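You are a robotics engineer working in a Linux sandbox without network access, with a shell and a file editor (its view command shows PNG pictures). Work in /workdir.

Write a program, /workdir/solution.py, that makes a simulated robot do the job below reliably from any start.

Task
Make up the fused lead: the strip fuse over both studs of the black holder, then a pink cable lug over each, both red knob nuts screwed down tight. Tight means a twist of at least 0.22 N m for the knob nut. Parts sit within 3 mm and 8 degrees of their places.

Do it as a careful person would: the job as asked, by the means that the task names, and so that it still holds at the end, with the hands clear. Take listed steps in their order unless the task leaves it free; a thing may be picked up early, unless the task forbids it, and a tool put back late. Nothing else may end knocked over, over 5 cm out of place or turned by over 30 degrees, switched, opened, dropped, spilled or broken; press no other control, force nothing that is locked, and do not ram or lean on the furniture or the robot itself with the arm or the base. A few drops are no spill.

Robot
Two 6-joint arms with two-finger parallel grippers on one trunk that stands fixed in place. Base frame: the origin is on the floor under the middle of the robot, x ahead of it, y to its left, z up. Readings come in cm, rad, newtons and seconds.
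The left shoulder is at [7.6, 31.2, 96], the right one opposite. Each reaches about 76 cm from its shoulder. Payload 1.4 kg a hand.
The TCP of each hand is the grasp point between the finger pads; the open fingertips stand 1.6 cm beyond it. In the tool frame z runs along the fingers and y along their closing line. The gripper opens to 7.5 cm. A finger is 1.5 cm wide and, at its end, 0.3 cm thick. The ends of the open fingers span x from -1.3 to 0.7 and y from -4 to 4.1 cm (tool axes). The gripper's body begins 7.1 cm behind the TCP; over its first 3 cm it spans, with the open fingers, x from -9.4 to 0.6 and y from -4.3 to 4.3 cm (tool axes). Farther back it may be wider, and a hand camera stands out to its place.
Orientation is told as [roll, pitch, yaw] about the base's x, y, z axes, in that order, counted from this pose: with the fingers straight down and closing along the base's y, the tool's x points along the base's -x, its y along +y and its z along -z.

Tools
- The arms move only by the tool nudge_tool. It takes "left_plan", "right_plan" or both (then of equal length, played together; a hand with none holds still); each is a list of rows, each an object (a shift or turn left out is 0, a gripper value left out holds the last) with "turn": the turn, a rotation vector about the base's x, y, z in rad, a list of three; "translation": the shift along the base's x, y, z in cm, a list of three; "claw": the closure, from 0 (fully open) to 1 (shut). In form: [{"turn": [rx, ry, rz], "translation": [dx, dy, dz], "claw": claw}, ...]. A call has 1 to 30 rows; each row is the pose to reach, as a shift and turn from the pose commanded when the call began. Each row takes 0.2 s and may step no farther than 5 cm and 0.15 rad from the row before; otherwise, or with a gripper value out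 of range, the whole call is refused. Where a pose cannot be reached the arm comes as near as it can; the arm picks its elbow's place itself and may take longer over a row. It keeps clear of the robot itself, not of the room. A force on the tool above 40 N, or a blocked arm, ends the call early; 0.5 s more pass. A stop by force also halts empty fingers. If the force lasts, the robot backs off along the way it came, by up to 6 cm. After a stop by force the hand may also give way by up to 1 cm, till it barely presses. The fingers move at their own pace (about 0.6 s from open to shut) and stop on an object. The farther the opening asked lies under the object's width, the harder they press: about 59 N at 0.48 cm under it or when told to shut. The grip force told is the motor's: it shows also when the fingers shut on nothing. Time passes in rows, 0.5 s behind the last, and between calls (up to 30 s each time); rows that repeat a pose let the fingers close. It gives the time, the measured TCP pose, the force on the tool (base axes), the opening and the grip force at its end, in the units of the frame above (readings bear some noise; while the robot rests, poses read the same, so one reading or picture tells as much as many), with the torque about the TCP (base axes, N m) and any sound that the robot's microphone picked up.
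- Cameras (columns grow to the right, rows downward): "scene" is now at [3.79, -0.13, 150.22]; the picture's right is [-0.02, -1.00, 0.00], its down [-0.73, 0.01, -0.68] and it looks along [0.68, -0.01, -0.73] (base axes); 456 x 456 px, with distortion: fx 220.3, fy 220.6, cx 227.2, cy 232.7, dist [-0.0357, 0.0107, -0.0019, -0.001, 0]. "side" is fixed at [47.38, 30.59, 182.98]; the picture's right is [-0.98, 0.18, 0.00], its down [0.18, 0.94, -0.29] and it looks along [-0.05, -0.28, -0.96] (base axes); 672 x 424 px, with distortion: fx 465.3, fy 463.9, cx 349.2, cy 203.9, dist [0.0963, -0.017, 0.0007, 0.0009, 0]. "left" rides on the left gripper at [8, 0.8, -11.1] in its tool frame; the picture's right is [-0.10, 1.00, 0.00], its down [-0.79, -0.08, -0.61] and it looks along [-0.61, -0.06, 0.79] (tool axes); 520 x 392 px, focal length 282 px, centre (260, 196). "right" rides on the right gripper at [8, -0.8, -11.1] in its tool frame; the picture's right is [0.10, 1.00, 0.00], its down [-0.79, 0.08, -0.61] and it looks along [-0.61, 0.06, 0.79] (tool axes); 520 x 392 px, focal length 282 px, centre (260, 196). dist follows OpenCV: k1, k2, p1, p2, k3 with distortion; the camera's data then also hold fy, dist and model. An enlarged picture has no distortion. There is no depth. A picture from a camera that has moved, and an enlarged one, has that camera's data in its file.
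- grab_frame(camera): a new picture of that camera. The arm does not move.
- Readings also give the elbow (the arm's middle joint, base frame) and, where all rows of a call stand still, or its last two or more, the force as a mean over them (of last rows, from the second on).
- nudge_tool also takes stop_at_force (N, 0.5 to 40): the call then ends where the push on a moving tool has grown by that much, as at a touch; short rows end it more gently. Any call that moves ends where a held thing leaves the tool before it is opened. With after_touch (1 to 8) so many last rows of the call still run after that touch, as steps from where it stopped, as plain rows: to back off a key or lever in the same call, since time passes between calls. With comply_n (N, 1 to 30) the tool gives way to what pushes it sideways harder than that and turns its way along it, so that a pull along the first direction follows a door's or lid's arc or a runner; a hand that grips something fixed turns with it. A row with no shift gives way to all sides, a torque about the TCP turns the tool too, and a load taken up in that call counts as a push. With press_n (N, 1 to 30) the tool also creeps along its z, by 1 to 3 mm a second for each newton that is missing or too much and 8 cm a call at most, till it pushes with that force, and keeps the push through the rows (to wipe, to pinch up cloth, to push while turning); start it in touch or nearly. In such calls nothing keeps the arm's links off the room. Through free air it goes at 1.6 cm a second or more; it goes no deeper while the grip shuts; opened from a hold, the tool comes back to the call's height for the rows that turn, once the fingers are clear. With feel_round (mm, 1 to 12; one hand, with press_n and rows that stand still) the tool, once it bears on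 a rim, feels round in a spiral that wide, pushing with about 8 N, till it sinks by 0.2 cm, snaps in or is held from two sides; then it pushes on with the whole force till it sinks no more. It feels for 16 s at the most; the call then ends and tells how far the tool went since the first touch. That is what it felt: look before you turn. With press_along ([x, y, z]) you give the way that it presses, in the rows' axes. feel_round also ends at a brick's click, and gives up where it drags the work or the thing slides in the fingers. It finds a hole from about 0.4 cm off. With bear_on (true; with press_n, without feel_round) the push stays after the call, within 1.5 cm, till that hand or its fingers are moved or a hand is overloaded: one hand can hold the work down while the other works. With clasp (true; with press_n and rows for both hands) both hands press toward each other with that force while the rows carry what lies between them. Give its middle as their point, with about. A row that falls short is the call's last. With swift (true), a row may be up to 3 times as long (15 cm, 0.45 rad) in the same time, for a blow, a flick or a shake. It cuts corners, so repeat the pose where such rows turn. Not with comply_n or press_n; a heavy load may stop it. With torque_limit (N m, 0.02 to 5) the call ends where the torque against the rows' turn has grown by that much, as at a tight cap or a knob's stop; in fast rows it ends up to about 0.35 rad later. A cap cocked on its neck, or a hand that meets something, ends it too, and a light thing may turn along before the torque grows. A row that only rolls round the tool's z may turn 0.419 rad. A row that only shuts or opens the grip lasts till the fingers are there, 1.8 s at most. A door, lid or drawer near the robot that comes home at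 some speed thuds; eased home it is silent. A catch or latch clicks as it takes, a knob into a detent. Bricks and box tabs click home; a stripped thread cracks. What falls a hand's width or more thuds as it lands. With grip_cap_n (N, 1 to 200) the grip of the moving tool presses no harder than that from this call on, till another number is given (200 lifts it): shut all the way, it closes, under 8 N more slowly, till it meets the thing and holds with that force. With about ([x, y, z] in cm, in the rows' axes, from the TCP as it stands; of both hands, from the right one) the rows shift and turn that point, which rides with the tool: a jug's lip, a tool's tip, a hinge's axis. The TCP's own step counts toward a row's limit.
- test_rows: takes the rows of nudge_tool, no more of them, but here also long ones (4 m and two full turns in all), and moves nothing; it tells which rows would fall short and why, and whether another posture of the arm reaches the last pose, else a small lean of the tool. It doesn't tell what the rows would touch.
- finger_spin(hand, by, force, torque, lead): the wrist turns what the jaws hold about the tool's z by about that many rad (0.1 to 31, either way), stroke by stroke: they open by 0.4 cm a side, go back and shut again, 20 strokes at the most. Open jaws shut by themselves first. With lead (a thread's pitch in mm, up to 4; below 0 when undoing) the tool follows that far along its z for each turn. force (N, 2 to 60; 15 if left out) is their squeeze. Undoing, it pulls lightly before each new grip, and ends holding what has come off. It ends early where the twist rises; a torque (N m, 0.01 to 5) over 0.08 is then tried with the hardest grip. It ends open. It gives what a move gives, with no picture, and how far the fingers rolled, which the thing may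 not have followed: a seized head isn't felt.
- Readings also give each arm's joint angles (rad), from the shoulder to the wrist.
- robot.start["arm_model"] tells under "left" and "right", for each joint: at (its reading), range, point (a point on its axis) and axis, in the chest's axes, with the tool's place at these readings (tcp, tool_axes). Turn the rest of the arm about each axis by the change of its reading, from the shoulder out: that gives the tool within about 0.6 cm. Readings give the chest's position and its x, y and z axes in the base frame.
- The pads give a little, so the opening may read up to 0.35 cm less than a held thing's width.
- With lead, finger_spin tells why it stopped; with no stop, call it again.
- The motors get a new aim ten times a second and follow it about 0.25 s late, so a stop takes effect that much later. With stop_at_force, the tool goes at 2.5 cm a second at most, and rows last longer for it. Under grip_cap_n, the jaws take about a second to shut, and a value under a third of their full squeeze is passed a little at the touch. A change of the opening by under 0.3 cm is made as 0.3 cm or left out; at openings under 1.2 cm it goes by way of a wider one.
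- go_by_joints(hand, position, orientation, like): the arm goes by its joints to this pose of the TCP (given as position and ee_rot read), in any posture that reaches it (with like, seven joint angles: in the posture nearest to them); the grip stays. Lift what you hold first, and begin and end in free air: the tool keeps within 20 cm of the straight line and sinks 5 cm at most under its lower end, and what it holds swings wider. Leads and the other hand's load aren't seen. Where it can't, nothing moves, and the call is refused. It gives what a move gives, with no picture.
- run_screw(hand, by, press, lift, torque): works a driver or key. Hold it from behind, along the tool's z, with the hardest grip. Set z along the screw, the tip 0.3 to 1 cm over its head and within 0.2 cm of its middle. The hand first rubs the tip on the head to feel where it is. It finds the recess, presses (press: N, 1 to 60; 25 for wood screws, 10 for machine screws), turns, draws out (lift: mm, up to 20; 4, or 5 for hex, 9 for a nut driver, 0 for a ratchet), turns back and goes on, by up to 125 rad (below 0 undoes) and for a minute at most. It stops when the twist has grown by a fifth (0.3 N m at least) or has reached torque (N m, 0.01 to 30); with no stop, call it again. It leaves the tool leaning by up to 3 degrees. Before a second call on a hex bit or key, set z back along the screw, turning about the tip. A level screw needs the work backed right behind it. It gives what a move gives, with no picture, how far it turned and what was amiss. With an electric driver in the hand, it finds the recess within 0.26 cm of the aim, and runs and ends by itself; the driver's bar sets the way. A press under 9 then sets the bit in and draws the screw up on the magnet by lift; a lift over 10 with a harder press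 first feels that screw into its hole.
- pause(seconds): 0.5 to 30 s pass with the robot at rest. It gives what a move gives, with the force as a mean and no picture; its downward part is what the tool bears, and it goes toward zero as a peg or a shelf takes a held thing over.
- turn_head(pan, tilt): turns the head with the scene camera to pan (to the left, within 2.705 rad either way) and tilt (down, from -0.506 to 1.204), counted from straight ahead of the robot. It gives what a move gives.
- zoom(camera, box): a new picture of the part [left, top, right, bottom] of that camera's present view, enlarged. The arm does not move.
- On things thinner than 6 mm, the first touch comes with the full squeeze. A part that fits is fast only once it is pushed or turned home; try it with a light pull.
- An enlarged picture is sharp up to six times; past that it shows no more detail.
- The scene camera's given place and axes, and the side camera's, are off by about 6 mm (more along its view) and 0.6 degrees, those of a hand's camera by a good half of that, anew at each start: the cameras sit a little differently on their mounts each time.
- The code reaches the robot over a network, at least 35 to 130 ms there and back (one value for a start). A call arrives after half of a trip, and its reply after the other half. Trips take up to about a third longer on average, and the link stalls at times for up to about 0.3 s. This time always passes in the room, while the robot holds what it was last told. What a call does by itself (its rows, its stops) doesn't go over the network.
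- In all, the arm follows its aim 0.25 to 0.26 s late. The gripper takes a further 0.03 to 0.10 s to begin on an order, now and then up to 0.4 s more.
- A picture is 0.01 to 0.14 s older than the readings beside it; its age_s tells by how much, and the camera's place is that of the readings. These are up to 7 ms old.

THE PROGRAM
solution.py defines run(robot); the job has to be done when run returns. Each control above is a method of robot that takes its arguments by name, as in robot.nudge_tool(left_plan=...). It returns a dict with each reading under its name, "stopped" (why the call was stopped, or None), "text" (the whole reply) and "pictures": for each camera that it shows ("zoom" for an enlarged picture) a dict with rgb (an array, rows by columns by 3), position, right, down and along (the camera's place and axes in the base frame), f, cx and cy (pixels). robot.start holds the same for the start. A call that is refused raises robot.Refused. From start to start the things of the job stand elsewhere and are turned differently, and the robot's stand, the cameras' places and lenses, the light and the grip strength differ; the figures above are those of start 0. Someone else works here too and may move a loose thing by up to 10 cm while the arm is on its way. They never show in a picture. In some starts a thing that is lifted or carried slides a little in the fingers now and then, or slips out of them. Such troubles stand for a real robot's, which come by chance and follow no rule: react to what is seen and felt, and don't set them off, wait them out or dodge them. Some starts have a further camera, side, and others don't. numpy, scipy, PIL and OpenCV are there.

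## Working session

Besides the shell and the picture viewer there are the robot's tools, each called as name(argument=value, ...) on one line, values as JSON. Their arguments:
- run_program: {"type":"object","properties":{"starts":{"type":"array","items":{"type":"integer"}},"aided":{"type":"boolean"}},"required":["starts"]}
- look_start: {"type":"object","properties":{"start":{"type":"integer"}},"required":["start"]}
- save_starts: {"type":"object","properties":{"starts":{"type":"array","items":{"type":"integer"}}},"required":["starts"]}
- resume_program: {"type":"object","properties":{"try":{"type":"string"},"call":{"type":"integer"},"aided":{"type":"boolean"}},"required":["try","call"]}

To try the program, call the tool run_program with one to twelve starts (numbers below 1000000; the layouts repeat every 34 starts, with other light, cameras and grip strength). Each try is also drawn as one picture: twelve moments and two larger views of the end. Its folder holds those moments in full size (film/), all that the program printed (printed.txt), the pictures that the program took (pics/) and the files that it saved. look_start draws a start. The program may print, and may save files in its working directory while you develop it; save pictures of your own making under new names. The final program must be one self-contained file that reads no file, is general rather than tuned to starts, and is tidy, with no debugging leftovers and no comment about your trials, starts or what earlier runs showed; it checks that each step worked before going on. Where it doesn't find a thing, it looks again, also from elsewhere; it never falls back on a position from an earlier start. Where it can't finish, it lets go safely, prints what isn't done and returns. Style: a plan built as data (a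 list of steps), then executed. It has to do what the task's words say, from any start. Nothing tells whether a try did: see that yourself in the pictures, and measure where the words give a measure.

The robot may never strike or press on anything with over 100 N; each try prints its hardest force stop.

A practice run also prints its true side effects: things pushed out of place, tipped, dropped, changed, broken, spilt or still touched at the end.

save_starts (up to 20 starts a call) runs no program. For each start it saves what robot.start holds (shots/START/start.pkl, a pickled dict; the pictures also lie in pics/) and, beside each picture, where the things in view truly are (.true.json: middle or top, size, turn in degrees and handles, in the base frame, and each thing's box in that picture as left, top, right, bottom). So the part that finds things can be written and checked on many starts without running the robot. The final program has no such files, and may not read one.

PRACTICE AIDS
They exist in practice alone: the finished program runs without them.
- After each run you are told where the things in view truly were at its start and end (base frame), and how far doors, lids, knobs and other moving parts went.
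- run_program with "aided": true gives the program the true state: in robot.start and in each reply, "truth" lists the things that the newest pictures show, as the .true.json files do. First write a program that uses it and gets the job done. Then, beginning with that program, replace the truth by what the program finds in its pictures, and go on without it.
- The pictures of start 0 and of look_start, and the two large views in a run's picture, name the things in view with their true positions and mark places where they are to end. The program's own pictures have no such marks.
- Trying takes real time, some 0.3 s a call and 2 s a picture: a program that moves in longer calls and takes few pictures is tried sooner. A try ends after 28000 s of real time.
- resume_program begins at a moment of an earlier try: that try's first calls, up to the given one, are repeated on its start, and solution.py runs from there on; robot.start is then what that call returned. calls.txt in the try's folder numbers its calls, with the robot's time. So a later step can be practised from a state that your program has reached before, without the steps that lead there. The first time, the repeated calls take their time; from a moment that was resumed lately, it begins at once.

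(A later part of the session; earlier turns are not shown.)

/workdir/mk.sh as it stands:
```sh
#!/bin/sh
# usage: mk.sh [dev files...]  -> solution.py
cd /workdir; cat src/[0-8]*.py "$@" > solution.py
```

```bash
cd /workdir && sed -n 1100,1620p solution.py
```

```text
    def aim(self, tilt):
        self.link.call("turn_head", pan=0.0, tilt=tilt)
        picture = self.link.call("grab_frame", camera="scene")["pictures"]["scene"]
        self.whole = View(picture, camera_pose(picture))

    def look(self, point, radius):
        box = box_round(self.whole, np.asarray(point, float), radius)
        picture = self.link.call("zoom", camera="scene", box=box)["pictures"]["zoom"]
        view = View(picture, camera_pose(picture))
        view.cover.append((ROBOT_PLATE, np.eye(4)))
        return view


def box_round(view, point, radius):
    """The part of a picture, in the picture's proportions, that shows a ball round a point."""
    half = view.size / view.size.min() * radius * view.scale(point)
    half = np.clip(half, view.size / 12, view.size / 2)
    middle = np.clip(view.project(point), half, view.size - half)
    return [int(round(v)) for v in (*(middle - half), *(middle + half))]


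# ---------------------------------------------------------------- choosing grips

def hand_points(closed, opened):
    """Points on the fingers' ends, and on the rest of the hand, in the tool frame."""
    def outline(gap, sections, count):
        rings = np.array([finger_rings(side, gap)[i] for side in (-1, 1) for i in sections])
        return np.linspace(rings[:, [0, 3]], rings[:, [1, 2]], count).reshape(-1, 3)

    def lattice(*spans):
        return np.array(list(itertools.product(*(np.linspace(*span) for span in spans))))

    ends = np.concatenate([outline(closed, [0], 2), outline(opened, [0], 2), outline(opened, [1, 2], 3)])
    rest = np.concatenate([outline(opened, [3, 4], 4), lattice((-9.4, 0.6, 5), (-5.5, 5.5, 5), (-7.1, -7.1, 1)),
                           lattice((-9.4, 0.6, 2), (-5.5, 5.5, 2), (-18, -11, 2)),
                           lattice((6.5, 9.5, 2), (-2.2, 2.2, 3), (-12.6, -9.6, 2))])
    return ends, rest


def spread(tools, points):
    return points @ tools[..., :3, :3].swapaxes(-1, -2) + tools[..., None, :3, 3]


class Obstacles:
    """What a hand must keep off, and what it had better keep off."""

    MARGIN = 0.6    # over the ground, for all of the hand but the fingers' ends

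    def __init__(self, fixed, loose):
        self.fixed, self.loose = fixed, fixed.with_parts(loose)
        self.layers = [(fixed.widened(0.25), fixed.widened(1.25)), (self.loose.widened(0.25), self.loose.widened(1.25)),
                       (self.loose.widened(0.75), self.loose.widened(2.5))]

    def overlaps(self, tools, hand):
        """How deep each tool pose is in fixed things, in loose things, and in their surroundings."""
        ends, rest = (spread(tools, points) for points in hand)
        at_ends, at_rest = Grid.index(ends), Grid.index(rest)
        return [np.maximum((fine.z[at_ends] - ends[..., 2]).max(-1),
                           (coarse.z[at_rest] + self.MARGIN - rest[..., 2]).max(-1)).clip(0)
                for fine, coarse in self.layers]


def off_robot(arm, tools, hand):
    """How much room the hand has to spare to the robot's plate and to its arm's base, in place and on the way there."""
    spare, near = np.full(len(tools), 9.0), tools[:, 0, 3] - arm.offset[0] < PLATE_EDGE + 20
    points = np.concatenate(hand)
    wanted = PLATE_MARGIN + np.where(points[:, 2] > -6, 0.2, -0.3)
    for distance in (0, 2, 4):
        at = spread(arm.as_read(backed_off(tools[near], distance)), points)
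        off_base = np.linalg.norm((at - BASES[arm.hand])[..., :2], axis=-1) - 7.5
        spare[near] = np.minimum(spare[near], np.minimum(off_plate(at) - wanted, off_base).min(-1))
    return spare


def tool_costs(arms, tools, obstacles, hand, allowance=0.3, skew=(0, 0, 0)):
    """The cost of each tool pose for each arm, and how far the pose has to be raised; the obstacles lie off by skew."""
    flat = tools.reshape(-1, 4, 4)
    costs, raises = np.full((len(arms), len(flat)), NEVER), np.zeros(len(flat))
    steep = np.flatnonzero(flat[:, 2, 2] < -math.cos(56 * DEG))
    for chosen in np.array_split(steep, 1 + len(steep) // 4000):
        some = flat[chosen]
        fixed, loose, close = obstacles.overlaps(inv(shift(skew)) @ some, hand)
        cost = (1.2 * np.arccos(-some[:, 2, 2].clip(-1, 1)) ** 2 + 3 * some[:, 2, 1] ** 2 + 1.5 * fixed
                + (loose > fixed + 0.1) * (4 + loose) + 0.5 * (close > loose + 0.2))
        cost[fixed > allowance], raises[chosen] = NEVER, fixed
        for row, arm in zip(costs, arms):
            angles = arm.joints_for(some)
            spare = np.minimum(room(angles), room(arm.joints_for(backed_off(some, 3.5))))
            good = (spare > 0.05) & (cost < NEVER)
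            clear, folded = off_robot(arm, some[good], hand), (angles[good, 2] - 2.5).clip(0)
            row[chosen[good]] = (cost[good] + arm.misgivings(some[good]) + 0.04 / spare[good] + 10 * folded
                                 + np.where(clear > -0.3, 1.5 * (1.5 - clear).clip(0) ** 2, NEVER))
    return costs.reshape(len(arms), *tools.shape[:-2]), raises.reshape(tools.shape[:-2])


def hand_for(kind):
    return hand_points(kind.widths[1] - 0.4, kind.opening)


def grip_costs(arms, kind, poses, obstacles, allowance=0.3):
    """Costs by arm, pose of the part, its spin and the grip."""
    return tool_costs(arms, kind.tools_for(poses), obstacles, hand_for(kind), allowance)


@dataclass
class Move:
    """One pick and one putting down, or one drag along the ground."""
    part: Part
    arm: "Arm"
    grip: np.ndarray    # the tool's pose in the part's frame
    raised: float       # how far the open hand has to stay above that
    goal: np.ndarray    # the part's pose when it is let go
    cost: float         # of this move and those that have to follow
    fits: bool = False  # whether the goal is its place on the holder
    drags: bool = False

    @property
    def tool(self):
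        return shift(self.raised * Z) @ self.part.pose @ self.grip


def resting_places(kind, obstacles, holder):
    """Free places on the front of the pallet: pairs of the pose when let go and the pose at rest."""
    clear = obstacles.loose.widened(1.5)
    outline = at_height(circle(1.5, n=8), 0) if kind is NUTS else np.r_[kind.shape.corners[::8], [kind.core]]
    if kind is LUGS:
        outline = np.r_[outline, STRAIGHT_CABLE]
    places = []
    for R in turns(Z, range(0, 360, 30)):
        free = []
        for x, y in itertools.product((-8, -11, -14), range(-24, 25, 4)):
            at = apply(holder, (x, y, 0))
            points = at + (outline - kind.core) @ R.T
            if (clear.height(points).max() < PALLET_TOP + 0.1 and within(points, holder, (-19, -5.5, -36, 36)).all()
                    and obstacles.layers[2][1].height(at) < PALLET_TOP + 0.1):
                free.append((abs(at[0] - 36) + 0.3 * abs(abs(at[1]) - 12), at))
        kept = []
        for _, at in sorted(free, key=lambda place: place[0]):
            if len(kept) < 4 and all(norm(at - other) > 7 for other in kept):
                kept.append(at)
        for at, pair in itertools.product(kept, kind.falls):
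            places.append([pose(R @ P, at - (R @ P @ kind.core) * (1, 1, 0) - (kind.shape.corners @ P[2]).min() * Z)
                           for P in pair])
    return places


def pick_costs(part, arms, obstacles, drag=0.0, allowance=1.6):
    """Costs by arm, spin and grip, and how far each grip has to be raised, after a drag along its closing line."""
    kind, tools = part.kind, part.tools
    body = apply(part.pose, kind.body) - part.skew
    sunk = np.clip((obstacles.fixed.widened(-0.5).height(body) - body[:, 2]).max(), 0, 1.4)
    there = np.array([arm.is_over(tools) for arm in arms])
    tools[..., :2, 3] += drag * tools[..., :2, 1]
    costs, raises = tool_costs(arms, tools, obstacles, hand_for(kind), allowance, part.skew - sunk * Z)
    return costs + 40 * (np.abs(tools[..., 2, 1]) - 0.55).clip(0) - 0.8 * part.visits ** 2 * there, raises


def plan_drag(part, arms, obstacles):
    """A move that drags a part off a step that it lies too close to for a grip."""
    before, raises = pick_costs(part, arms, obstacles)
    drags = (2.0, -2.0)
    costs = before + np.array([pick_costs(part, arms, obstacles, drag, 0.3)[0] for drag in drags])
    d, a, s, k = np.unravel_index(costs.argmin(), costs.shape)
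    if costs[d, a, s, k] == NEVER:
        return None
    tool = part.tools[s, k]
    goal = shift(drags[d] * tool[:3, 1] * (1, 1, 0)) @ part.pose
    return Move(part, arms[a], inv(part.pose) @ tool, float(raises[s, k]), goal, 20 + costs[d, a, s, k], drags=True)


def plan_move(part, seats, arms, obstacles, at_seat, holder, may_fit, regrip):
    """The first move of the cheapest way to get a part onto one of its seats, by way of resting places if need be.

    seats are pairs of a pose and its cost; at_seat are the obstacles that will stand round them;
    regrip is the cost of one more putting down.
    """
    kind, goals = part.kind, [seat for seat, _ in seats]
    now, raised = pick_costs(part, arms, obstacles)
    shallow = raised - 0.35 * np.minimum(raised, np.abs(part.tools[..., 2, 1]))    # a lower finger comes up in closing
    now += 20 * (shallow - 0.3).clip(0)
    fitting = grip_costs(arms, kind, shift(0.2 * Z) @ goals, at_seat)[0]
    if kind is NUTS:    # the hand goes on to give it a sixth of a turn
        fitting = (fitting + np.roll(fitting, 1, 2)) / 2
    sights = kind.tools_for(goals)[..., :2, :3] @ unit(arms[0].mount[:3, 3] * (1, 0, 1))    # a flat one is poor for aiming
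    fitting = (2 * fitting + 4 * (np.linalg.norm(sights, axis=-1) - 0.7).clip(0) + kind.fit_costs
               + np.array([cost for _, cost in seats])[:, None, None])
    ends, raises = fitting, np.zeros(fitting.shape[1:])
    if not may_fit or (now.min(1) + fitting.min((1, 2))).min() > regrip + 0.5:
        places = resting_places(kind, obstacles, holder)
        if places:
            let_go, at_rest = zip(*places)
            putting, lifts = grip_costs(arms, kind, let_go, obstacles, 0.9)
            tilts, tumbles = np.array([(tilt_of(A), gap_between(A, B)[1]) for A, B in places]).T
            putting += (0.3 * tilts + 0.5 * (tumbles > 0.01) + 4 * tumbles ** 4)[:, None, None]
            taking, onward = grip_costs(arms, kind, at_rest, obstacles)[0].min(2), fitting.min((1, 2))
            for _ in range(3):
                worth = (taking + onward[:, None]).min((0, 2)).clip(None, 40) + regrip
                onward = np.minimum(onward, (putting.min(2) + worth[:, None]).min(1))
            goals, raises = goals + list(let_go), np.concatenate([raises, lifts])
            ends = np.concatenate([fitting if may_fit else fitting + NEVER, putting + worth[:, None, None]], 1)
        elif not may_fit:
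            return None
    total = now.min(1) + ends.min((1, 2))
    a, k = np.unravel_index(total.argmin(), total.shape)
    taken = now[a, :, k].argmin()
    drag = plan_drag(part, arms, obstacles) if total[a, k] < NEVER and shallow[taken, k] > 0.55 else None
    if drag or total[a, k] == NEVER:
        return drag
    g, s = np.unravel_index(ends[a, :, :, k].argmin(), ends.shape[1:3])
    goal = shift(raises[g, s, k] * Z) @ goals[g] @ kind.spins[s] @ inv(kind.spins[taken])
    grip = kind.spins[taken] @ kind.tools[k]
    return Move(part, arms[a], grip, float(raised[taken, k]), goal, float(total[a, k]), fits=bool(g < len(seats)))


# ---------------------------------------------------------------- what is where

TRUSTED = 0.68      # of a part that is found without a hint
RECOGNISED = 0.5    # of a part that is found where it was expected
LUG_LEVEL = PAD_TOP + FUSE_TAB
SEAT_LEVELS = {FUSES: PAD_TOP, LUGS: LUG_LEVEL, NUTS: STUD_TOP - 0.3}
LUG_TIPS = ((8, 0.1), (8, 0.6), (18, 0.3), (18, 0.8), (20, 1.4), (28, 2.0))    # degrees, and the ring's lift
TIGHT_LEVEL = 2.8    # of the underside of a nut that is down


class Scene:
    """The holder, the parts that sit on it, and the loose ones."""

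    def __init__(self, robot):
        self.link = Link(robot)
        self.head = Head(self.link)
        self.arms = [Arm(self.link, hand) for hand in ("left", "right")]
        self.holder = self.ground = None
        self.seated = {}    # (kind, side) -> Part
        self.loose = []

    def seat(self, kind, side, yaw=0.0):
        outward = side * math.pi / 2 if kind is LUGS else 0.0
        return self.holder @ pose(rot((outward + yaw) * Z), (0, side * STUD_Y, SEAT_LEVELS[kind]))

    def yaw_of(self, lug, side):
        """How far a lug is turned from pointing along the holder."""
        return wrap(heading(lug[:3, 0]) - heading(self.seat(LUGS, side)[:3, 0]))

    def stud(self, side):
        return apply(self.holder, side * STUD_Y * Y)

    def free_sides(self, kind):
        return [side for side in kind.sides if (kind, side) not in self.seated]

    def seated_parts(self, kind):
        return [part for part in self.seated.values() if part.kind is kind]

    def at_stud(self, part, side):
        """Whether a part shows about where it would on its stud; one picture tells little of its height."""
        level = PALLET_TOP + SEAT_LEVELS[part.kind] + part.kind.core[2]
        out = (along_sight(part.eye, part.core, level) - self.stud(side)) * (1, 1, 0)
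        if part.kind is LUGS:
            return abs(norm(out) - LUG_CORE[0]) < 0.9 and abs(wrap(heading(out) - heading(part.pose[:3, 0]), math.pi)) < 0.45
        return norm(out) < 1.3

    def off_seat(self, part, side):
        """The way from the stud to the part's hole, for the worse of two, and how high the part is over its seat."""
        seat = self.seat(part.kind, side)
        holes = apply(part.pose, [STUD_Y * Y, -STUD_Y * Y] if part.kind is FUSES else [np.zeros(3)])
        studs = apply(self.holder, [STUD_Y * Y, -STUD_Y * Y] if part.kind is FUSES else [side * STUD_Y * Y])
        misses = [min(((hole - stud) * (1, 1, 0) for stud in studs), key=norm) for hole in holes]
        return max(misses, key=norm), float(holes[:, 2].max() - seat[2, 3])

    def obstacles(self, loose=(), without=None):
        fixed = self.ground.with_parts([part for part in self.seated.values() if part is not without])
        farthest = max([apply(inv(self.holder), part.core)[0] for part in self.loose], default=0.0)
        for start, top in ((max(BENCH_TOOLS, farthest + 3), 3.6), (max(BENCH_TOOLS + 9, farthest + 7), 12.0)):
            fixed.add(apply(self.holder, at_height(rectangle(start, 60, -70, 70), top)))
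        return Obstacles(fixed, loose)

    def park(self, but=None):
        for arm in self.arms:
            if arm is not but:
                arm.park()

    def overview(self):
        self.park()
        return [self.head.look((38, y, PALLET_TOP), 29) for y in (25, -27)]

    def locate_holder(self):
        for tilt in (1.05, 0.8, 1.2):
            self.head.aim(tilt)
            for guess in holder_guesses(self.overview()):
                fit = fit_shape(HOLDER, guess, [self.head.look(guess[:3, 3], 11)], 0.6, (1, 1, 0.01, 0.001, 0.001, 0.1))
                if fit.match > 0.33:
                    self.holder = pose(rot(heading(fit.pose[:3, 0]) * Z), (*fit.pose[:2, 3], PALLET_TOP))
                    self.ground = fixture(self.holder)
                    return
        raise Trouble("the holder is not to be seen")

    def calibrate(self, arm):
        """Finds how the hand's camera sits by its picture of the fingers, then the hand's pose by the holder."""
        tries = []
        for place in ((-11, 12 * arm.side, 10), (-12, 22 * arm.side, 10), (-13, 0, 10)):
            arm.travel(vantage(arm, apply(self.holder, place), 0.0, 46), gap=5, rest=4)
            view = arm.look(apply(arm.tool, Z), 3.5)
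            view.cover = []
            fit = fit_shape(fingers_shape(arm.gap), arm.tool, [view], 0.6, (0.3, 0.3, 0.3, 0.005, 0.005, 0.005))
            tries.append((fit.match, inv(fit.pose) @ view.camera))
            if fit.match > 0.45:
                break
        arm.mount = max(tries, key=lambda found: found[0])[1]
        for pitch, place in ((-0.15, (-3, 2 * arm.side, 11)), (0, (-2, 0, 14))):
            arm.travel(vantage(arm, apply(self.holder, place), pitch, 46), gap=FULL_GAP, rest=4)
            fit = find_holder(HOLDER, arm.look(), self.holder, 3.6)
            if fit.match > 0.3:
                return arm.correct(self.holder @ inv(fit.pose) @ arm.tool)
        raise Trouble(f"the {arm.hand} camera does not show the holder")

    def register(self, arm, carried=None, doubt=0.3):
        """Corrects the hand's pose by a picture of the holder, and returns that picture."""
        view = arm.look(apply(self.holder, (0, 0, 2)), 9)
        fingers, shape = fingers_shape(arm.gap), FUSED_HOLDER if self.seated_parts(FUSES) else HOLDER
        view.cover = [(part.kind.shape, part.pose) for part in self.seated.values() if part.kind is not FUSES]
        view.cover += [(fingers, arm.tool)] + ([(carried[0].shape, arm.tool @ carried[1])] if carried else [])
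        fit = find_holder(shape, view, self.holder, doubt)
        if fit.match < 0.48:
            other = find_holder(shape, view, self.holder, 3.0)
            fit = other if other.match > fit.match + 0.02 else fit
        if fit.match < 0.25 or fit.shown < 15:
            raise Trouble(f"the {arm.hand} camera does not show the holder")
        correction = self.holder @ inv(fit.pose)
        arm.correct(correction @ arm.tool)
        view.camera = correction @ view.camera
        view.cover = [(fingers, arm.tool)]
        return view

    def close_up(self, kind, look, point, guesses=(), doubt=2.0):
        """The part of this kind that is nearest to a point, by an enlarged picture."""
        view = look(point, kind.radius + doubt)
        expected, parts = view.project(point), []
        for pixel in sorted(spots(kind, view, view.scale(point)), key=lambda spot: norm(spot - expected))[:2] + [expected]:
            parts.append(identify(kind, view, pixel, self.ground, guesses))
            if parts[-1].trust > TRUSTED:
                break
        return max(parts, key=lambda part: part.trust)

    def collect(self, kind, views, look, scale, known=()):
        """The parts of a kind that these pictures show besides the known ones, each checked in a close-up."""
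        if len(known) >= len(kind.sides):
            return []
        guesses = [self.seated[kind, side].pose if (kind, side) in self.seated else self.seat(kind, side)
                   for side in kind.sides]
        rough = [identify(kind, view, pixel, self.ground, guesses, 2)
                 for view in views for pixel in spots(kind, view, scale)
                 if within(view.on_level(pixel, PALLET_TOP + 1), self.holder, WORK_AREA)]
        parts = list(known)
        for guess in sorted(rough, key=lambda part: -part.trust):
            if guess.trust > RECOGNISED and len(parts) < len(kind.sides) and is_new(guess, parts):
                part = self.close_up(kind, look, guess.core, guesses)
                if part.trust > TRUSTED and is_new(part, parts, 2.5 if known else 1.2):
                    parts.append(part)
        return parts[len(known):]

    def search(self, kind):
        """Looks with the hands' cameras till they show a loose part that the scene camera does not."""
        known = [part for part in self.loose if part.kind is kind] + self.seated_parts(kind)
        for (x, y), arm in itertools.product(((25, 2), (25, 24), (38, 10), (36, 38)), self.arms):
            place = np.array([x, y * arm.side, 97.0])
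            way = rot(heading(place - BASES[arm.hand]) * Z) @ rot(0.3 * Y) @ DOWN
            arm.travel(pose(way, place), gap=FULL_GAP, rest=3)
            view = arm.look()
            found = self.collect(kind, [view], arm.look, view.f / 30, known)
            found = self.loose_nuts(found) if kind is NUTS else found
            arm.park()
            if found:
                self.loose += found
                return

    def survey(self):
        """Finds the loose parts afresh; raises Trouble if one of them has come off its seat."""
        views, before = self.overview(), set(self.seated)
        for side in LUGS.sides:
            if (LUGS, side) in self.seated:
                self.look_at_stud(side)
        self.loose = [] if self.seated_parts(LUGS) else self.loose_fuse_or_lugs(FUSES, views)
        self.loose += self.loose_fuse_or_lugs(LUGS, views)
        self.loose += self.loose_nuts(self.collect(NUTS, views, self.head.look, 7, self.seated_parts(NUTS)))
        dark = from_above(views, DARK, PALLET_TOP + CABLE_RADIUS)
        for part in self.loose + self.seated_parts(LUGS):
            if part.kind is LUGS:
                part.cable = trace_cable(part.pose, dark, self.ground)
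        if before - set(self.seated):
            raise Trouble("a part has left its seat")

    def loose_fuse_or_lugs(self, kind, views):
        """The loose parts of a kind; if there are too many, the seated one that shows least has left its seat."""
        sides = [side for side in kind.sides if (kind, side) in self.seated]
        parts = self.collect(kind, views, self.head.look, 7)
        loose = [part for part in parts if not any(self.at_stud(part, side) for side in sides)]
        sides.sort(key=lambda side: any(self.at_stud(part, side) for part in parts) + self.seated[kind, side].trust)
        for side in sides[:max(0, len(loose) + len(sides) - len(kind.sides))]:
            del self.seated[kind, side]
        return loose

    def loose_nuts(self, nuts):
        """A nut over a lug may be on the thread, where it would take the holder along if it were picked."""
        sides = [side for side in LUGS.sides if {(LUGS, side), (NUTS, side)} & set(self.seated)]
        return [nut for nut in nuts if not any(self.at_stud(nut, side) for side in sides)]

    def look_at_stud(self, side):
        """Notes by the scene camera whether a nut is on a stud, and how the lug under it is turned."""
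        middle = self.stud(side) + 3.5 * Z
        view = self.head.look(middle, 7)
        starts = [(0, shift(-drop * Z) @ self.seat(NUTS, side, yaw * DEG)) for drop in (0, 0.4, 0.8) for yaw in (0, 30)]
        nut = best_fit(NUTS, Patch(view, middle, 3), starts, (0.01, 0.1, 0.4, 0.01, 0.01, 0.2), 0.15)
        if nut.trust < RECOGNISED:
            self.seated.pop((NUTS, side), None)
            return
        self.seated[NUTS, side] = nut
        view.cover += [(NUT, part.pose) for part in self.seated_parts(NUTS)]
        patch, play = Patch(view, middle, 5.5), max(0.0, self.nut_height(side))
        poses = [shift((0.12 + 0.6 * play) * Z) @ self.seat(LUGS, side, yaw) @ turn(0.2 * play * Y)
                 for yaw in np.arange(-150, 151, 4) * DEG]
        start = max(poses, key=lambda T: patch.overlap(LUGS, T))
        self.seated[LUGS, side] = best_fit(LUGS, patch, [(0, start)], (0.02, 0.02, 0.02, 0.01, 0.01, 0.2), 0.15)

    def nut_height(self, side):
        return float(self.seated[NUTS, side].pose[2, 3] - PALLET_TOP - TIGHT_LEVEL)

    def swing(self, side):
        """Looks how far the lug under a nut is turned from pointing along the holder."""
        self.park()
        self.look_at_stud(side)
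        if (NUTS, side) not in self.seated:
            raise Trouble("the nut is not on its stud")
        return self.yaw_of(self.seated[LUGS, side].pose, side)

    def check_seat(self, arm, kind, side, last_seen, trust=RECOGNISED):
        """Looks with a hand's camera whether the fuse or a lug is over its studs, and notes it if so."""
        seat = self.seat(kind, side, self.yaw_of(last_seen, side) if kind is LUGS else 0.0)
        view, guesses = self.register(arm, (kind, inv(arm.tool) @ seat)), [seat]
        patch, play = Patch(view, apply(seat, kind.core), kind.radius + 1.2), (0.2, 0.2, 0.4, 0.1, 0.1, 0.2)
        if kind is LUGS:    # the cable's weight tips it up
            guesses = [seat @ pose(rot(yaw * DEG * Z) @ rot(pitch * DEG * Y) @ rot(roll * DEG * X), lift * Z)
                       for yaw, (pitch, lift), roll in itertools.product(range(-24, 25, 8), LUG_TIPS, (-18, 0, 18))]
        starts = [(0, T) for T in sorted(guesses, key=lambda T: -patch.overlap(kind, T))[:6]]
        part = best_fit(kind, patch, starts, play)
        if kind is LUGS:    # the fuse's tab can pass for a ring that lies beside the stud
            beside = [(-0.05, turn(yaw * DEG * Z, part.core) @ part.pose @ shift(along * X))
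                      for yaw, along in itertools.product((0, 15, -15), (0, 1.2, -1.2))]
            part = max(part, best_fit(kind, patch, beside, play), key=lambda found: found.trust)
        miss, above = self.off_seat(part, side)
        if part.trust < trust or norm(miss) > 0.7 or above > (1.2 if kind is LUGS else 0.7) or tilt_of(part.pose) > 0.6:
            raise Trouble(f"the {kind.name} is not on its seat")
        part.place(shift(-miss) @ part.pose)
        self.seated[kind, side] = part

    def inspect(self, part, side):
        """Brings the nearer hand's camera over a part that may be on its seat."""
        arm = min(self.arms, key=lambda arm: norm(self.stud(side) - BASES[arm.hand]))
        arm.travel(vantage(arm, self.stud(side) + 8.5 * Z, -0.1, 48), gap=5.5, rest=3)
        self.register(arm, doubt=1.2)
        self.check_seat(arm, part.kind, side, part.pose, TRUSTED)


def vantage(arm, point, pitch, reach):
    """A tool pose from which the hand's camera looks out over a point; it stays within a reach of the arm's base."""
    out = (point - BASES[arm.hand]) * (1, 1, 0)
    return pose(rot(heading(out) * Z) @ rot(pitch * Y) @ DOWN, point - unit(out) * max(0.0, norm(out) - reach))


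def is_new(part, parts, distance=1.2):
    return all(norm((part.core - other.core)[:2]) > distance for other in parts)


# ---------------------------------------------------------------- picking and placing

LEEWAY = [0 * X] + [a * DEG * R[:, 0] for a in range(2, 19, 2) for R in turns(Z, range(0, 360, 30))]


class Load:
    """A part in a hand."""

    def __init__(self, arm, kind, grip):
        self.arm, self.kind, self.grip = arm, kind, grip
        self.held, self.taken_at = inv(grip), arm.tool

    @property
    def pose(self):
        return self.arm.tool @ self.held

    def tool_for(self, goal):
        """The tool pose that puts the part at a goal, tipped as far as the joints need; a nut's spin does not matter."""
        spin = heading((self.grip @ self.held)[:, 0]) if self.kind is NUTS else 0.0
        tools = np.array([turn(tip, goal[:3, 3]) for tip in LEEWAY]) @ goal @ pose(rot(spin * Z)) @ inv(self.held)
        return tools[np.argmax(room(self.arm.joints_for(tools)) > 0.025)]

    def check_grip(self):
        if not self.kind.widths[0] - 0.15 < self.arm.gap < self.kind.widths[1] + 0.15:
            raise Trouble(f"the {self.arm.hand} hand does not hold the {self.kind.name}")

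    def measure(self, view=None):
        """Finds where the part is between the fingers; it may have slid or swivelled."""
        self.check_grip()
        kind, core = self.kind, apply(self.pose, self.kind.core)
        view = view or self.arm.look(core, kind.radius + 0.7)
        patch, play = Patch(view, core, kind.radius + 1.2), (0.15, 0.15, 0.15, 0.05, 0.05, 0.05)
        part = best_fit(kind, patch, [(0, self.pose)], play, 0.2)
        if part.trust < TRUSTED:
            swivelled = [turn(a * DEG * self.arm.tool[:3, 1], core) @ self.arm.tool @ inv(self.grip)
                         for a in (0, 10, -10, 22, -22, 40, -40)]
            other = best_fit(kind, patch, [(0, patch.slide(kind, T)[1]) for T in swivelled], 2 * np.array(play))
            part = other if other.trust > part.trust + 0.1 else part
        if part.trust < RECOGNISED - 0.1:
            raise Trouble(f"the {kind.name} is not to be seen between the fingers")
        self.held = inv(self.arm.tool) @ part.pose
        return part

    def carry(self, tool):
        """Travels to a tool pose, so high that a cable stays off the work where the hand tips it down on the way."""
        arm, end = self.arm, apply(self.held, STRAIGHT_CABLE[-1] if self.kind is LUGS else self.kind.core)
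        dip = -min(forward(arm.hand, q)[2, :3] @ end for q in np.linspace(*arm.joints_for(np.array([arm.aimed, tool])), 9))
        arm.travel(tool, CARRY_LEVEL + max(0.0, dip - 2), step=3.0)

    def release(self):
```

```bash
cd /workdir && sed -n 1620,2140p solution.py
```

```text
    def release(self):
        self.arm.slide(shift(0.5 * Z))
        self.arm.set_gap(self.arm.gap + 1.0)
        self.arm.withdraw(4.5, rest=3)

    def lay_down(self, tool):
        self.carry(backed_off(tool, 4))
        self.arm.settle(shift(-0.1 * Z) @ tool, way_in(tool), tries=1)
        self.release()


def approach(scene, move):
    """Brings the open hand over the part, and notes where the hand's camera finds it."""
    arm, part, kind = move.arm, move.part, move.part.kind
    scene.park(but=arm)
    peeks = [turn(a * DEG * Y, part.core) @ backed_off(move.tool, 4) for a in range(0, 41, 5)]
    arm.travel(next((T for T in peeks if arm.sees(T, part.core)), peeks[-1]), gap=kind.opening, rest=3)
    others = [other for other in scene.loose + scene.seated_parts(kind) if other.kind is kind and other is not part]
    seen = scene.close_up(kind, arm.look, part.core, [part.pose], 3.5)
    if seen.trust < RECOGNISED or not is_new(seen, others):
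        raise Trouble(f"the {kind.name} is no longer where it was")
    part.visits += 1
    part.skew = seen.core - along_sight(part.eye, part.core - part.skew, seen.core[2])
    if norm(part.skew) > 2.2:    # it has been moved
        part.eye, part.skew = seen.eye, seen.skew
    part.place(min((seen.pose @ spin for spin in kind.spins), key=lambda T: gap_between(T, part.pose)[1]))
    if not arm.sees(peeks[0], part.core):
        arm.travel(peeks[0], level=0)


def reach_round(move):
    """Lowers the open fingers round the part after one more look; returns how far they stay short."""
    arm, part, kind = move.arm, move.part, move.part.kind
    arm.travel(backed_off(move.tool, 4), level=0)
    arm.settle(backed_off(move.tool, 1.8), way_in(move.tool), tries=2)
    if arm.sees(arm.tool, part.core):
        patch = Patch(arm.look(part.core, kind.radius + 1), part.core, kind.radius + 1)
        starts = [(0, part.pose), (0, patch.slide(kind, part.pose)[1])]
        seen = best_fit(kind, patch, starts, (0.3, 0.3, 0.3, 0.04, 0.04, 0.1))
        if seen.trust < RECOGNISED:
            raise Trouble(f"the {kind.name} is no longer where it was")
        part.place(seen.pose)
    return arm.reach_for(move.tool)


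def drag_clear(move):
    """Draws one finger off the step, bearing on it lightly, so that it comes down behind the part and pushes it."""
    arm, short = move.arm, reach_round(move)
    arm.slide(shift(-1.1 * Z), 0.25)
    arm.slide(shift(1.5 * (move.goal - move.part.pose)[:3, 3] * (1, 1, 0) - (move.raised + short - 0.8) * Z), 0.15, rest=2)
    arm.withdraw(5)


def pick(move):
    """Grips the part. The hand follows as a lower finger comes up in closing, and goes deeper if the grip is shallow."""
    arm, part, kind = move.arm, move.part, move.part.kind
    short = reach_round(move)
    if short > 0.8:
        raise Trouble(f"the fingers do not go round the {kind.name}")
    wanted = part.pose @ move.grip
    for depth in (min(move.raised + short, abs(wanted[2, 1])), 0.4, 0.4):
        if depth > 0.2:
            arm.slide(shift(depth * way_in(wanted)), 0.25, gap=kind.widths[1] + 0.15, wait=2, rest=2)
        arm.set_gap(0, 3, grip_cap_n=200)
        if not 0.4 < arm.gap < kind.firm:
            break
    return Load(arm, kind, inv(part.pose) @ backed_off(wanted, (wanted - arm.tool)[:3, 3] @ way_in(wanted)))


def line_up(scene, load, goal):
    """Brings a held part to a pose just over the studs, correcting by pictures."""
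    for round_, spare in enumerate((1.2, 0, 0, 0, 0, 0)):
        load.arm.settle(load.tool_for(shift(spare * Z) @ goal))
        part = load.measure(scene.register(load.arm, (load.kind, load.held), 0.3 if round_ else 1.2))
        askew = 0 if load.kind is not FUSES else abs(wrap(heading((inv(goal) @ part.pose)[:, 0]))) * STUD_Y
        miss = max(norm((part.pose - goal)[:2, 3]), askew)
        if round_ and miss < 0.05 + 0.02 * round_:
            break
        if round_ > 1 and miss > 1:
            raise Trouble(f"the {load.kind.name} does not come over the stud")


def put_on(scene, load, goal, side):
    """Lowers a part over its studs and lets go; if it comes to stand on them, it is aimed anew."""
    arm, kind = load.arm, load.kind
    stud, bias = STUD_TOP - SEAT_LEVELS[kind], np.zeros(3)
    load.carry(load.tool_for(shift((stud + 3.5) * Z) @ goal))
    sight = unit((goal - arm.tool @ arm.mount)[:3, 3] * (1, 1, 0))    # a picture tells least of this direction
    for trial in np.outer((0, 0, 0.22, -0.22, 0.42, -0.42), sight):
        line_up(scene, load, shift((stud + 0.5) * Z + bias + trial) @ goal)
        arm.slide(shift((goal[2, 3] + max(stud - 1.25, -0.7) - load.pose[2, 3]) * Z), 0.25, rest=3)
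        miss, above = scene.off_seat(load.measure(scene.register(arm, (kind, load.held))), side)
        if norm(miss - trial) < 0.3 and (kind is NUTS or above < stud - 0.4):
            break
        bias = np.clip(bias + 0.7 * (trial - miss), -0.4, 0.4)
        arm.slide(shift(3 * Z))
    else:
        raise Trouble(f"the {kind.name} does not go over the stud")
    if kind is NUTS:
        arm.orbit(shift(-0.2 * Z) @ load.tool_for(goal), goal[:3, 3], 0, -STROKE)
    else:
        arm.slide(shift(-(above + 0.3) * Z), 0.25)
    load.release()


def carry_out(scene, move, side):
    """Picks the part and takes it to the goal; if that fails with the part in hand, it is laid back."""
    arm = move.arm
    load = pick(move)
    try:
        load.check_grip()
        arm.withdraw(5, rest=2)
        load.measure()
        if move.fits:
            put_on(scene, load, move.goal, side)
        else:
            load.lay_down(load.tool_for(move.goal))
    except Trouble:
        arm.failures.append(move.goal @ move.grip)
        if arm.holds and gap_between(arm.tool, load.taken_at)[0] > 1:
            arm.withdraw(3)
            load.lay_down(load.taken_at)
        raise


# ---------------------------------------------------------------- screwing down

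STROKE, PITCH = 60 * DEG, 0.125
THREAD_STROKES = round((SEAT_LEVELS[NUTS] - TIGHT_LEVEL) / PITCH * 2 * math.pi / STROKE)
SQUEEZE, TIGHT_TWIST = 40, 0.38    # N on the knob; N m beyond what the wrist shows while the nut runs free
SCREW_GRIPS = np.array(grips(NUT_CORE, Y, -Z, range(-48, 33, 4), 0.42, 0.45))


@dataclass
class Thread:
    """What is known of a nut's way down its stud."""
    strokes: float = 0.0
    free_twists: list = field(default_factory=list)

    @property
    def height(self):
        """Of the nut over the level at which it is tight."""
        return max(0.0, THREAD_STROKES - self.strokes) * PITCH * STROKE / (2 * math.pi)


class Screwing:
    """A hand round a knob, which turns it a sixth of a turn at a time."""

    def __init__(self, scene, side, thread):
        self.scene, self.side, self.thread, self.stud = scene, side, thread, scene.stud(side)
        self.angle, self.drift = 0.0, np.zeros(3)
        self.arm, self.low_tool = self.choose_grip()

    def choose_grip(self):
        """The best hand, and its pose on the tight knob at the start of a stroke."""
        scene = self.scene
        uprights = np.array([pose(R, self.stud + (TIGHT_LEVEL + 0.2) * Z) for R in turns(Z, range(0, 360, 15))])
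        tools, obstacles = uprights[:, None] @ SCREW_GRIPS, scene.obstacles(without=scene.seated[NUTS, self.side])
        costs = tool_costs(scene.arms, tools, obstacles, hand_points(2.5, NUTS.opening))[0]
        if (LUGS, self.side) in scene.seated:    # the fingers keep off its sleeve
            costs += 0.6 * (tools[..., :3, 1] @ scene.seated[LUGS, self.side].pose[:3, 0]) ** 2
        costs = np.maximum.reduce([np.roll(costs, k, 1) for k in range(5)])
        a, s, k = np.unravel_index(costs.argmin(), costs.shape)
        if costs[a, s, k] == NEVER:
            raise Trouble("no hand can turn the nut")
        return scene.arms[a], shift(-0.2 * Z) @ tools[s, k]

    @property
    def tool(self):
        return shift(self.thread.height * Z) @ self.low_tool

    def centre_on_nut(self):
        """Corrects the hand's pose by a picture of the nut, which is known to be on the stud."""
        arm, nut = self.arm, pose(np.eye(3), self.stud + (TIGHT_LEVEL + self.thread.height) * Z)
        patch = Patch(arm.look(apply(nut, NUT_CORE), 4), apply(nut, NUT_CORE), NUTS.radius + 1.2)
        starts = [(0, patch.slide(NUTS, nut @ pose(R))[1]) for R in turns(Z, (0, 20, 40))]
        seen = best_fit(NUTS, patch, starts, (0.3, 0.3, 0.3, 0.02, 0.02, 0.2))
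        if seen.trust < RECOGNISED:
            raise Trouble(f"the {arm.hand} camera does not show the nut")
        arm.correct(shift(apply(nut, NUT_CORE) - seen.core) @ arm.tool)

    def __enter__(self):
        arm = self.arm
        self.scene.park(but=arm)
        with arm.attempt(self.tool):
            arm.travel(shift(4.5 * Z) @ self.tool, gap=NUTS.opening + 0.8, rest=3)
            with suppress(Trouble):
                self.scene.register(arm, doubt=1.2)
            arm.settle(shift(2.5 * Z) @ self.tool, tries=2)
            self.centre_on_nut()
            if arm.reach_for(self.tool) > 0.5:
                raise Trouble("the fingers do not go round the knob")
        return self

    def __exit__(self, failure, *_):
        if failure:
            self.arm.failures.append(self.tool)
        else:
            self.arm.set_gap(NUTS.opening, grip_cap_n=200)
            self.arm.slide(shift(4.5 * Z), 0.8)

    def turn_knob(self, angle, squeeze=None):
        """Turns to an angle of the stroke, gripping first if a squeeze is given; returns the twist."""
        grip = {"gap": 0, "grip_cap_n": squeeze} if squeeze else {}
        self.arm.orbit(self.tool, self.stud, self.angle, angle, **grip)
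        if abs(self.arm.gap - 2 * KNOB_RADIUS) > 0.4:
            raise Trouble("the fingers have lost the knob")
        self.thread.strokes += (self.angle - angle) / STROKE
        self.angle = angle
        return float(self.arm.sensor("wrist_torque")[2])

    def move_open(self, angle):
        if angle != self.angle:
            self.arm.orbit(shift(self.drift) @ self.tool, self.stud + self.drift, self.angle, angle, gap=NUTS.opening)
            wanted = turn(angle * Z, self.stud) @ self.tool
            self.drift = np.clip(self.drift + 0.6 * (wanted[:3, 3] - self.arm.tool[:3, 3]), -0.8, 0.8)
            self.angle = angle

    def stroke(self, steps):
        """Grips anew and turns on in so many steps; stops and returns True where the twist is reached."""
        self.move_open(0.0)
        twists = self.thread.free_twists
        for angle in np.linspace(0, -STROKE, steps + 1)[1:]:
            twist = self.turn_knob(angle, None if self.angle else SQUEEZE)
            if twist - np.clip(np.median(twists or [0.2]), 0.05, 0.2) > TIGHT_TWIST:
                return True
            twists.append(twist)
        return False

    def screw_down(self):
        """Turns till the nut is tight: in whole strokes at first, in short steps near the thread's end."""
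        if not any(self.stroke(1 if self.thread.strokes < THREAD_STROKES - 5 else 4) for _ in range(THREAD_STROKES + 15)):
            raise Trouble("the nut does not get tight")
        if self.thread.strokes < THREAD_STROKES * 0.6:
            self.ease(min(6, int(self.thread.strokes) + 2))
            raise Trouble("the nut binds before it is down")

    def ease(self, strokes=1):
        for _ in range(strokes):
            self.move_open(-STROKE)
            self.turn_knob(0.0, 200)


def fork_poses(stud, headings, down, sign):
    """Tool poses that point one way and straddle a cable as it swings round its stud."""
    cables = np.c_[np.cos(headings), np.sin(headings), 0 * headings]
    return [pose(np.c_[np.cross(closing, down), closing, down], stud + 6.5 * cable + 3.1 * Z + (0.9 - FINGER_TIP) * down)
            for cable, closing in zip(cables, sign * unit(np.cross(down, cables)))]


def swing_lug(scene, side, angle):
    """Leads the cable round the stud between the open fingers, as far toward an angle as a hand can.

    Returns False if the lug holds the hand back.
    """
    lug, stud = scene.seated[LUGS, side], scene.stud(side)
    downs = [-R[:, 2] for R in [np.eye(3)] + products(turns(Z, range(0, 360, 30)), turns(Y, range(10, 51, 10)))]
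    for share in (1, 0.5, 0.25):
        headings = heading(lug.core - stud) + np.linspace(0, share * angle, 3 + int(abs(share * angle) / 0.15))
        paths = np.array([fork_poses(stud, headings, down, sign) for down in downs for sign in (1, -1)])
        costs = tool_costs(scene.arms, paths, scene.obstacles(without=lug), hand_points(1.1, 3.0))[0].max(2)
        a, k = np.unravel_index(costs.argmin(), costs.shape)
        if costs[a, k] < NEVER:
            break
    else:
        raise Trouble("no hand can reach the cable")
    arm, path = scene.arms[a], paths[k]
    scene.park(but=arm)
    with arm.attempt(path[0]):
        arm.travel(backed_off(path[0], 4), gap=3.0, rest=3)
        with suppress(Trouble):
            scene.register(arm, doubt=1.2)
        if arm.reach_for(path[0]) > 0.6:
            raise Trouble("the fingers do not go round the cable")
        arm.set_gap(2 * CABLE_RADIUS + 0.3)
        for leg in np.stack([path[:-1], path[1:]], 1):
            arm.follow(leg)
            yields = norm((arm.tool - leg[-1])[:2, 3]) < 1.6
            if not yields:
                arm.slide(arm.tool @ inv(arm.aimed))
                break
    arm.set_gap(3.0)
    arm.withdraw(5)
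    return yields


# ---------------------------------------------------------------- the job

# How a part may be turned when it is put on, with costs. A lug goes on askew: along the holder it would
# rock on the holder's end, and its cable could lift the ring off the stud. Turned to the left, it is
# kept by that end from being dragged round by its nut.
SEAT_YAWS = {FUSES: {0: 0.0}, NUTS: {0: 0.0, 20: 0.0, 40: 0.0},
             LUGS: {-80: 1.0, -65: 0.8, -50: 0.7, -30: 2.7, 0: 3.8, 30: 2.3, 50: 0.0, 65: 0.1, 80: 0.3}}
SWING_AIM, SWING_LIMIT = 3.5 * DEG, 6 * DEG    # how far a lug may point off the holder's line, before and after clamping


class Job:
    """The steps. Each works toward a goal, which counts as reached only once it has been seen or felt."""

    def __init__(self, robot):
        self.scene = Scene(robot)
        self.marks = set()
        self.threads = {side: Thread() for side in NUTS.sides}
        self.overshoot, self.rounds, self.regrips = {}, Counter(), Counter()

    @property
    def reached(self):
        return self.marks | set(self.scene.seated)

    def prepare(self):
        self.clear_hands()
        self.scene.locate_holder()
        for arm in self.scene.arms:
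            self.scene.calibrate(arm)
            arm.park()
        self.marks.add("ready")

    def in_the_way(self, part, kind, side):
        """Whether a loose part lies where the fuse or a lug has to go, or on the fuse."""
        scene, points = self.scene, part.points
        if kind is LUGS:
            return within(points, scene.holder, (-2.4, 2.4, *sorted([side, 7.3 * side]))).any()
        fuses = [other for other in scene.loose if other.kind is FUSES]
        return kind is FUSES and part.kind is not FUSES and (
            within(points, scene.holder, (-2.4, 2.4, -7.3, 7.3)).any()
            or any(within(points, fuse.pose, (-1.5, 1.5, -4.4, 4.4)).any() for fuse in fuses))

    def cable_cost(self, lug, seat, others):
        """A cost for what a lug's cable would lie on, and for a bent end that would catch behind the pallet."""
        cable = apply(seat @ inv(lug.pose), lug.cable)
        back, along = (inv(self.scene.holder) @ seat)[:2, 0]
        lead = apply(inv(seat), cable[-1])[1] * np.sign(along) * (back > 0)
        under = [part for part in others if np.linalg.norm((part.points[:, None] - cable)[..., :2], axis=2).min() < 2.3]
        return (5.0 * len(under) + np.clip(lead - 3, 0, 6) + max(0.0, PLATE_EDGE + 5 - cable[:, 0].min())
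                + 0.4 * max(0.0, apply(inv(self.scene.holder), cable)[:, 0].max() - 16))

    def move_for(self, part, sides, may_fit):
        scene, kind = self.scene, part.kind
        others = [other for other in scene.loose if other is not part]
        seats = [(scene.seat(kind, side, yaw * DEG), cost) for side in sides for yaw, cost in SEAT_YAWS[kind].items()]
        seats = [(seat, cost + (self.cable_cost(part, seat, others) if kind is LUGS else 0.0)) for seat, cost in seats]
        return plan_move(part, seats, scene.arms, scene.obstacles(others), scene.obstacles(), scene.holder,
                         may_fit, 2.0 + self.regrips[kind])

    def next_move(self, kind, side):
        """Clears the way first; of the parts that could be fitted, one that is in the way goes first."""
        scene = self.scene
        hindering = [part for part in scene.loose if self.in_the_way(part, kind, side)]
        moves = [self.move_for(part, [side], True) for part in scene.loose if part.kind is kind]
        move = min(filter(None, moves), key=lambda m: m.cost - 3 * any(m.part is p for p in hindering), default=None)
        for part in hindering:
            if not move or part is not move.part:
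                aside = self.move_for(part, scene.free_sides(part.kind), False)
                if aside:
                    return aside, False
        if not move:
            raise Trouble(f"no {kind.name} is to be seen within reach")
        return move, True

    def go_to_part(self, kind, side):
        """Brings a hand over the part that has to be moved next; returns the move as it looks from there."""
        move, may_fit = self.next_move(kind, side)
        for _ in range(4):
            part = move.part
            with move.arm.attempt(move.tool):
                approach(self.scene, move)
            move = self.move_for(part, [side] if may_fit else self.scene.free_sides(part.kind), may_fit)
            if not move:
                raise Trouble(f"the {part.kind.name} lies out of reach")
            if move.arm.is_over(move.tool):
                return move
        raise Trouble("the part looks different each time")

    def fit(self, kind, side):
        """Makes one move toward getting a part onto its seat."""
        scene = self.scene
        scene.survey()
        if kind is LUGS and (NUTS, side) in scene.seated:
            return self.unscrew(side)
        for part in scene.loose:
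            if part.kind is kind is not NUTS and scene.at_stud(part, side):
                with suppress(Trouble):
                    scene.inspect(part, side)
                scene.park()
        if (kind, side) in scene.seated:
            return
        if not any(part.kind is kind for part in scene.loose):
            scene.search(kind)
        move = self.go_to_part(kind, side)
        with move.arm.attempt(move.tool):
            if move.drags:
                return drag_clear(move)
            carry_out(scene, move, side)
        if move.fits and kind is NUTS:
            self.threads[side] = Thread(strokes=1)
            self.marks -= {("down", side), ("straight", side), ("tight", side)}
            scene.swing(side)
        elif move.fits:
            with move.arm.attempt(move.goal @ move.grip):
                scene.check_seat(move.arm, kind, side, move.goal)
        else:
            self.regrips[move.part.kind] += 1

    def unscrew(self, side):
        """Frees a nut that has no lug under it; it is then moved aside like any loose part."""
        with Screwing(self.scene, side, self.threads[side]) as screwing:
            screwing.ease(int(self.threads[side].strokes) + 4)
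        del self.scene.seated[NUTS, side]

    def run_down(self, side):
        """Screws a nut all the way down; it drags its lug round on the way, so it is eased again by one stroke."""
        self.scene.survey()
        with Screwing(self.scene, side, self.threads[side]) as screwing:
            screwing.screw_down()
            screwing.ease()
        self.marks.add(("down", side))

    def ease(self, side):
        with Screwing(self.scene, side, self.threads[side]) as screwing:
            screwing.ease()

    def straighten(self, side):
        """Leads the lug back once; the cable gives, so the hand aims beyond by what was missing the last time."""
        swing = self.scene.swing(side)
        if abs(swing) < SWING_AIM:
            return self.marks.add(("straight", side))
        if side in self.overshoot and abs(swing) < 4 * SWING_LIMIT:
            self.overshoot[side] = float(np.clip(self.overshoot[side] - 0.8 * swing, -0.3, 0.3))
        elif side in self.overshoot:    # the sleeve needs more play to get over the holder's end
            self.ease(side)
        if not swing_lug(self.scene, side, self.overshoot.setdefault(side, 0.0) - swing - math.copysign(0.05, swing)):
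            del self.overshoot[side]
            self.ease(side)

    def tighten(self, side):
        """Gives the nut its twist; if that has turned the lug, the lug is to be set straight again."""
        scene = self.scene
        scene.swing(side)
        with Screwing(scene, side, self.threads[side]) as screwing:
            screwing.screw_down()
        if abs(scene.swing(side)) > SWING_LIMIT and ("straight", side) in self.marks and self.rounds[side] < 2:
            self.rounds[side] += 1
            self.marks -= {("down", side), ("straight", side)}
        elif scene.nut_height(side) > 0.25:
            raise Trouble("the nut is not down")
        else:
            self.marks.add(("tight", side))

    def check(self):
        self.scene.survey()
        self.marks.add("checked")

    def clear_hands(self):
        """Lets go close over the bench, lifts the hands off the work and stands them aside."""
        scene = self.scene
        for arm in scene.arms:
            if arm.holds and scene.ground and arm.tool[2, 3] > CARRY_LEVEL - 5:
                with suppress(Trouble):
                    floor = scene.obstacles().fixed.widened(3).height(arm.tool[:3, 3])
                    arm.slide(shift(min(0.0, floor + 4 - arm.tool[2, 3]) * Z), 1.0)
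            if arm.tool[2, 3] < CARRY_LEVEL - 2:
                with suppress(Trouble):
                    arm.set_gap(max(arm.gap, min(arm.gap + 1.3, NUTS.opening)), grip_cap_n=200)
                with suppress(Trouble):
                    arm.withdraw(4)
            with suppress(Trouble):
                arm.park()
            with suppress(Trouble):
                arm.resync()


@dataclass(frozen=True)
class Step:
    name: str
    goal: object
    action: object
    arguments: tuple = ()
    needed: bool = True    # whether the job has to stop if the goal is not reached


PLAN = [
    Step("find the holder and calibrate the hands", "ready", Job.prepare),
    Step("put the fuse over both studs", (FUSES, 0), Job.fit, (FUSES, 0)),
    Step("put a lug over the left stud", (LUGS, 1), Job.fit, (LUGS, 1)),
    Step("put a lug over the right stud", (LUGS, -1), Job.fit, (LUGS, -1)),
    Step("start a nut on the left stud", (NUTS, 1), Job.fit, (NUTS, 1)),
    Step("start a nut on the right stud", (NUTS, -1), Job.fit, (NUTS, -1)),
    Step("run the left nut down", ("down", 1), Job.run_down, (1,)),
    Step("set the left lug straight", ("straight", 1), Job.straighten, (1,), needed=False),
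    Step("run the right nut down", ("down", -1), Job.run_down, (-1,)),
    Step("set the right lug straight", ("straight", -1), Job.straighten, (-1,), needed=False),
    Step("tighten the left nut", ("tight", 1), Job.tighten, (1,)),
    Step("tighten the right nut", ("tight", -1), Job.tighten, (-1,)),
    Step("check the lead with the hands clear", "checked", Job.check),
]
PATIENCE = 16    # attempts at a step; one that fails as an earlier one did counts for more


def run(robot):
    job, attempts, troubles = Job(robot), Counter(), Counter()
    while True:
        undone = [step for step in PLAN if step.goal not in job.reached]
        step = next((step for step in undone if step.needed or attempts[step] < PATIENCE), None)
        if step is None or attempts[step] >= PATIENCE:
            break
        attempts[step] += 1
        try:
            step.action(job, *step.arguments)
        except Trouble as trouble:
            print(f"Trying to {step.name}: {trouble}.")
            attempts[step] += troubles[step, str(trouble)]
            troubles[step, str(trouble)] += 1
            job.clear_hands()
    if undone:
        job.clear_hands()
    print("Not done: " + "; ".join(step.name for step in undone) + "." if undone else "The fused lead is made up.")
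```

```bash
cd /workdir && sed -i 's/\btrial\b/probe/g' src/70_handling.py 2>/dev/null || ls src; ./mk.sh && grep -n "probe" solution.py && python3 -c "import solution" && cp solution.py bak/solution_clean_041.py
```

```text
1708:    for probe in np.outer((0, 0, 0.22, -0.22, 0.42, -0.42), sight):
1709:        line_up(scene, load, shift((stud + 0.5) * Z + bias + probe) @ goal)
1712:        if norm(miss - probe) < 0.3 and (kind is NUTS or above < stud - 0.4):
1714:        bias = np.clip(bias + 0.7 * (probe - miss), -0.4, 0.4)
```

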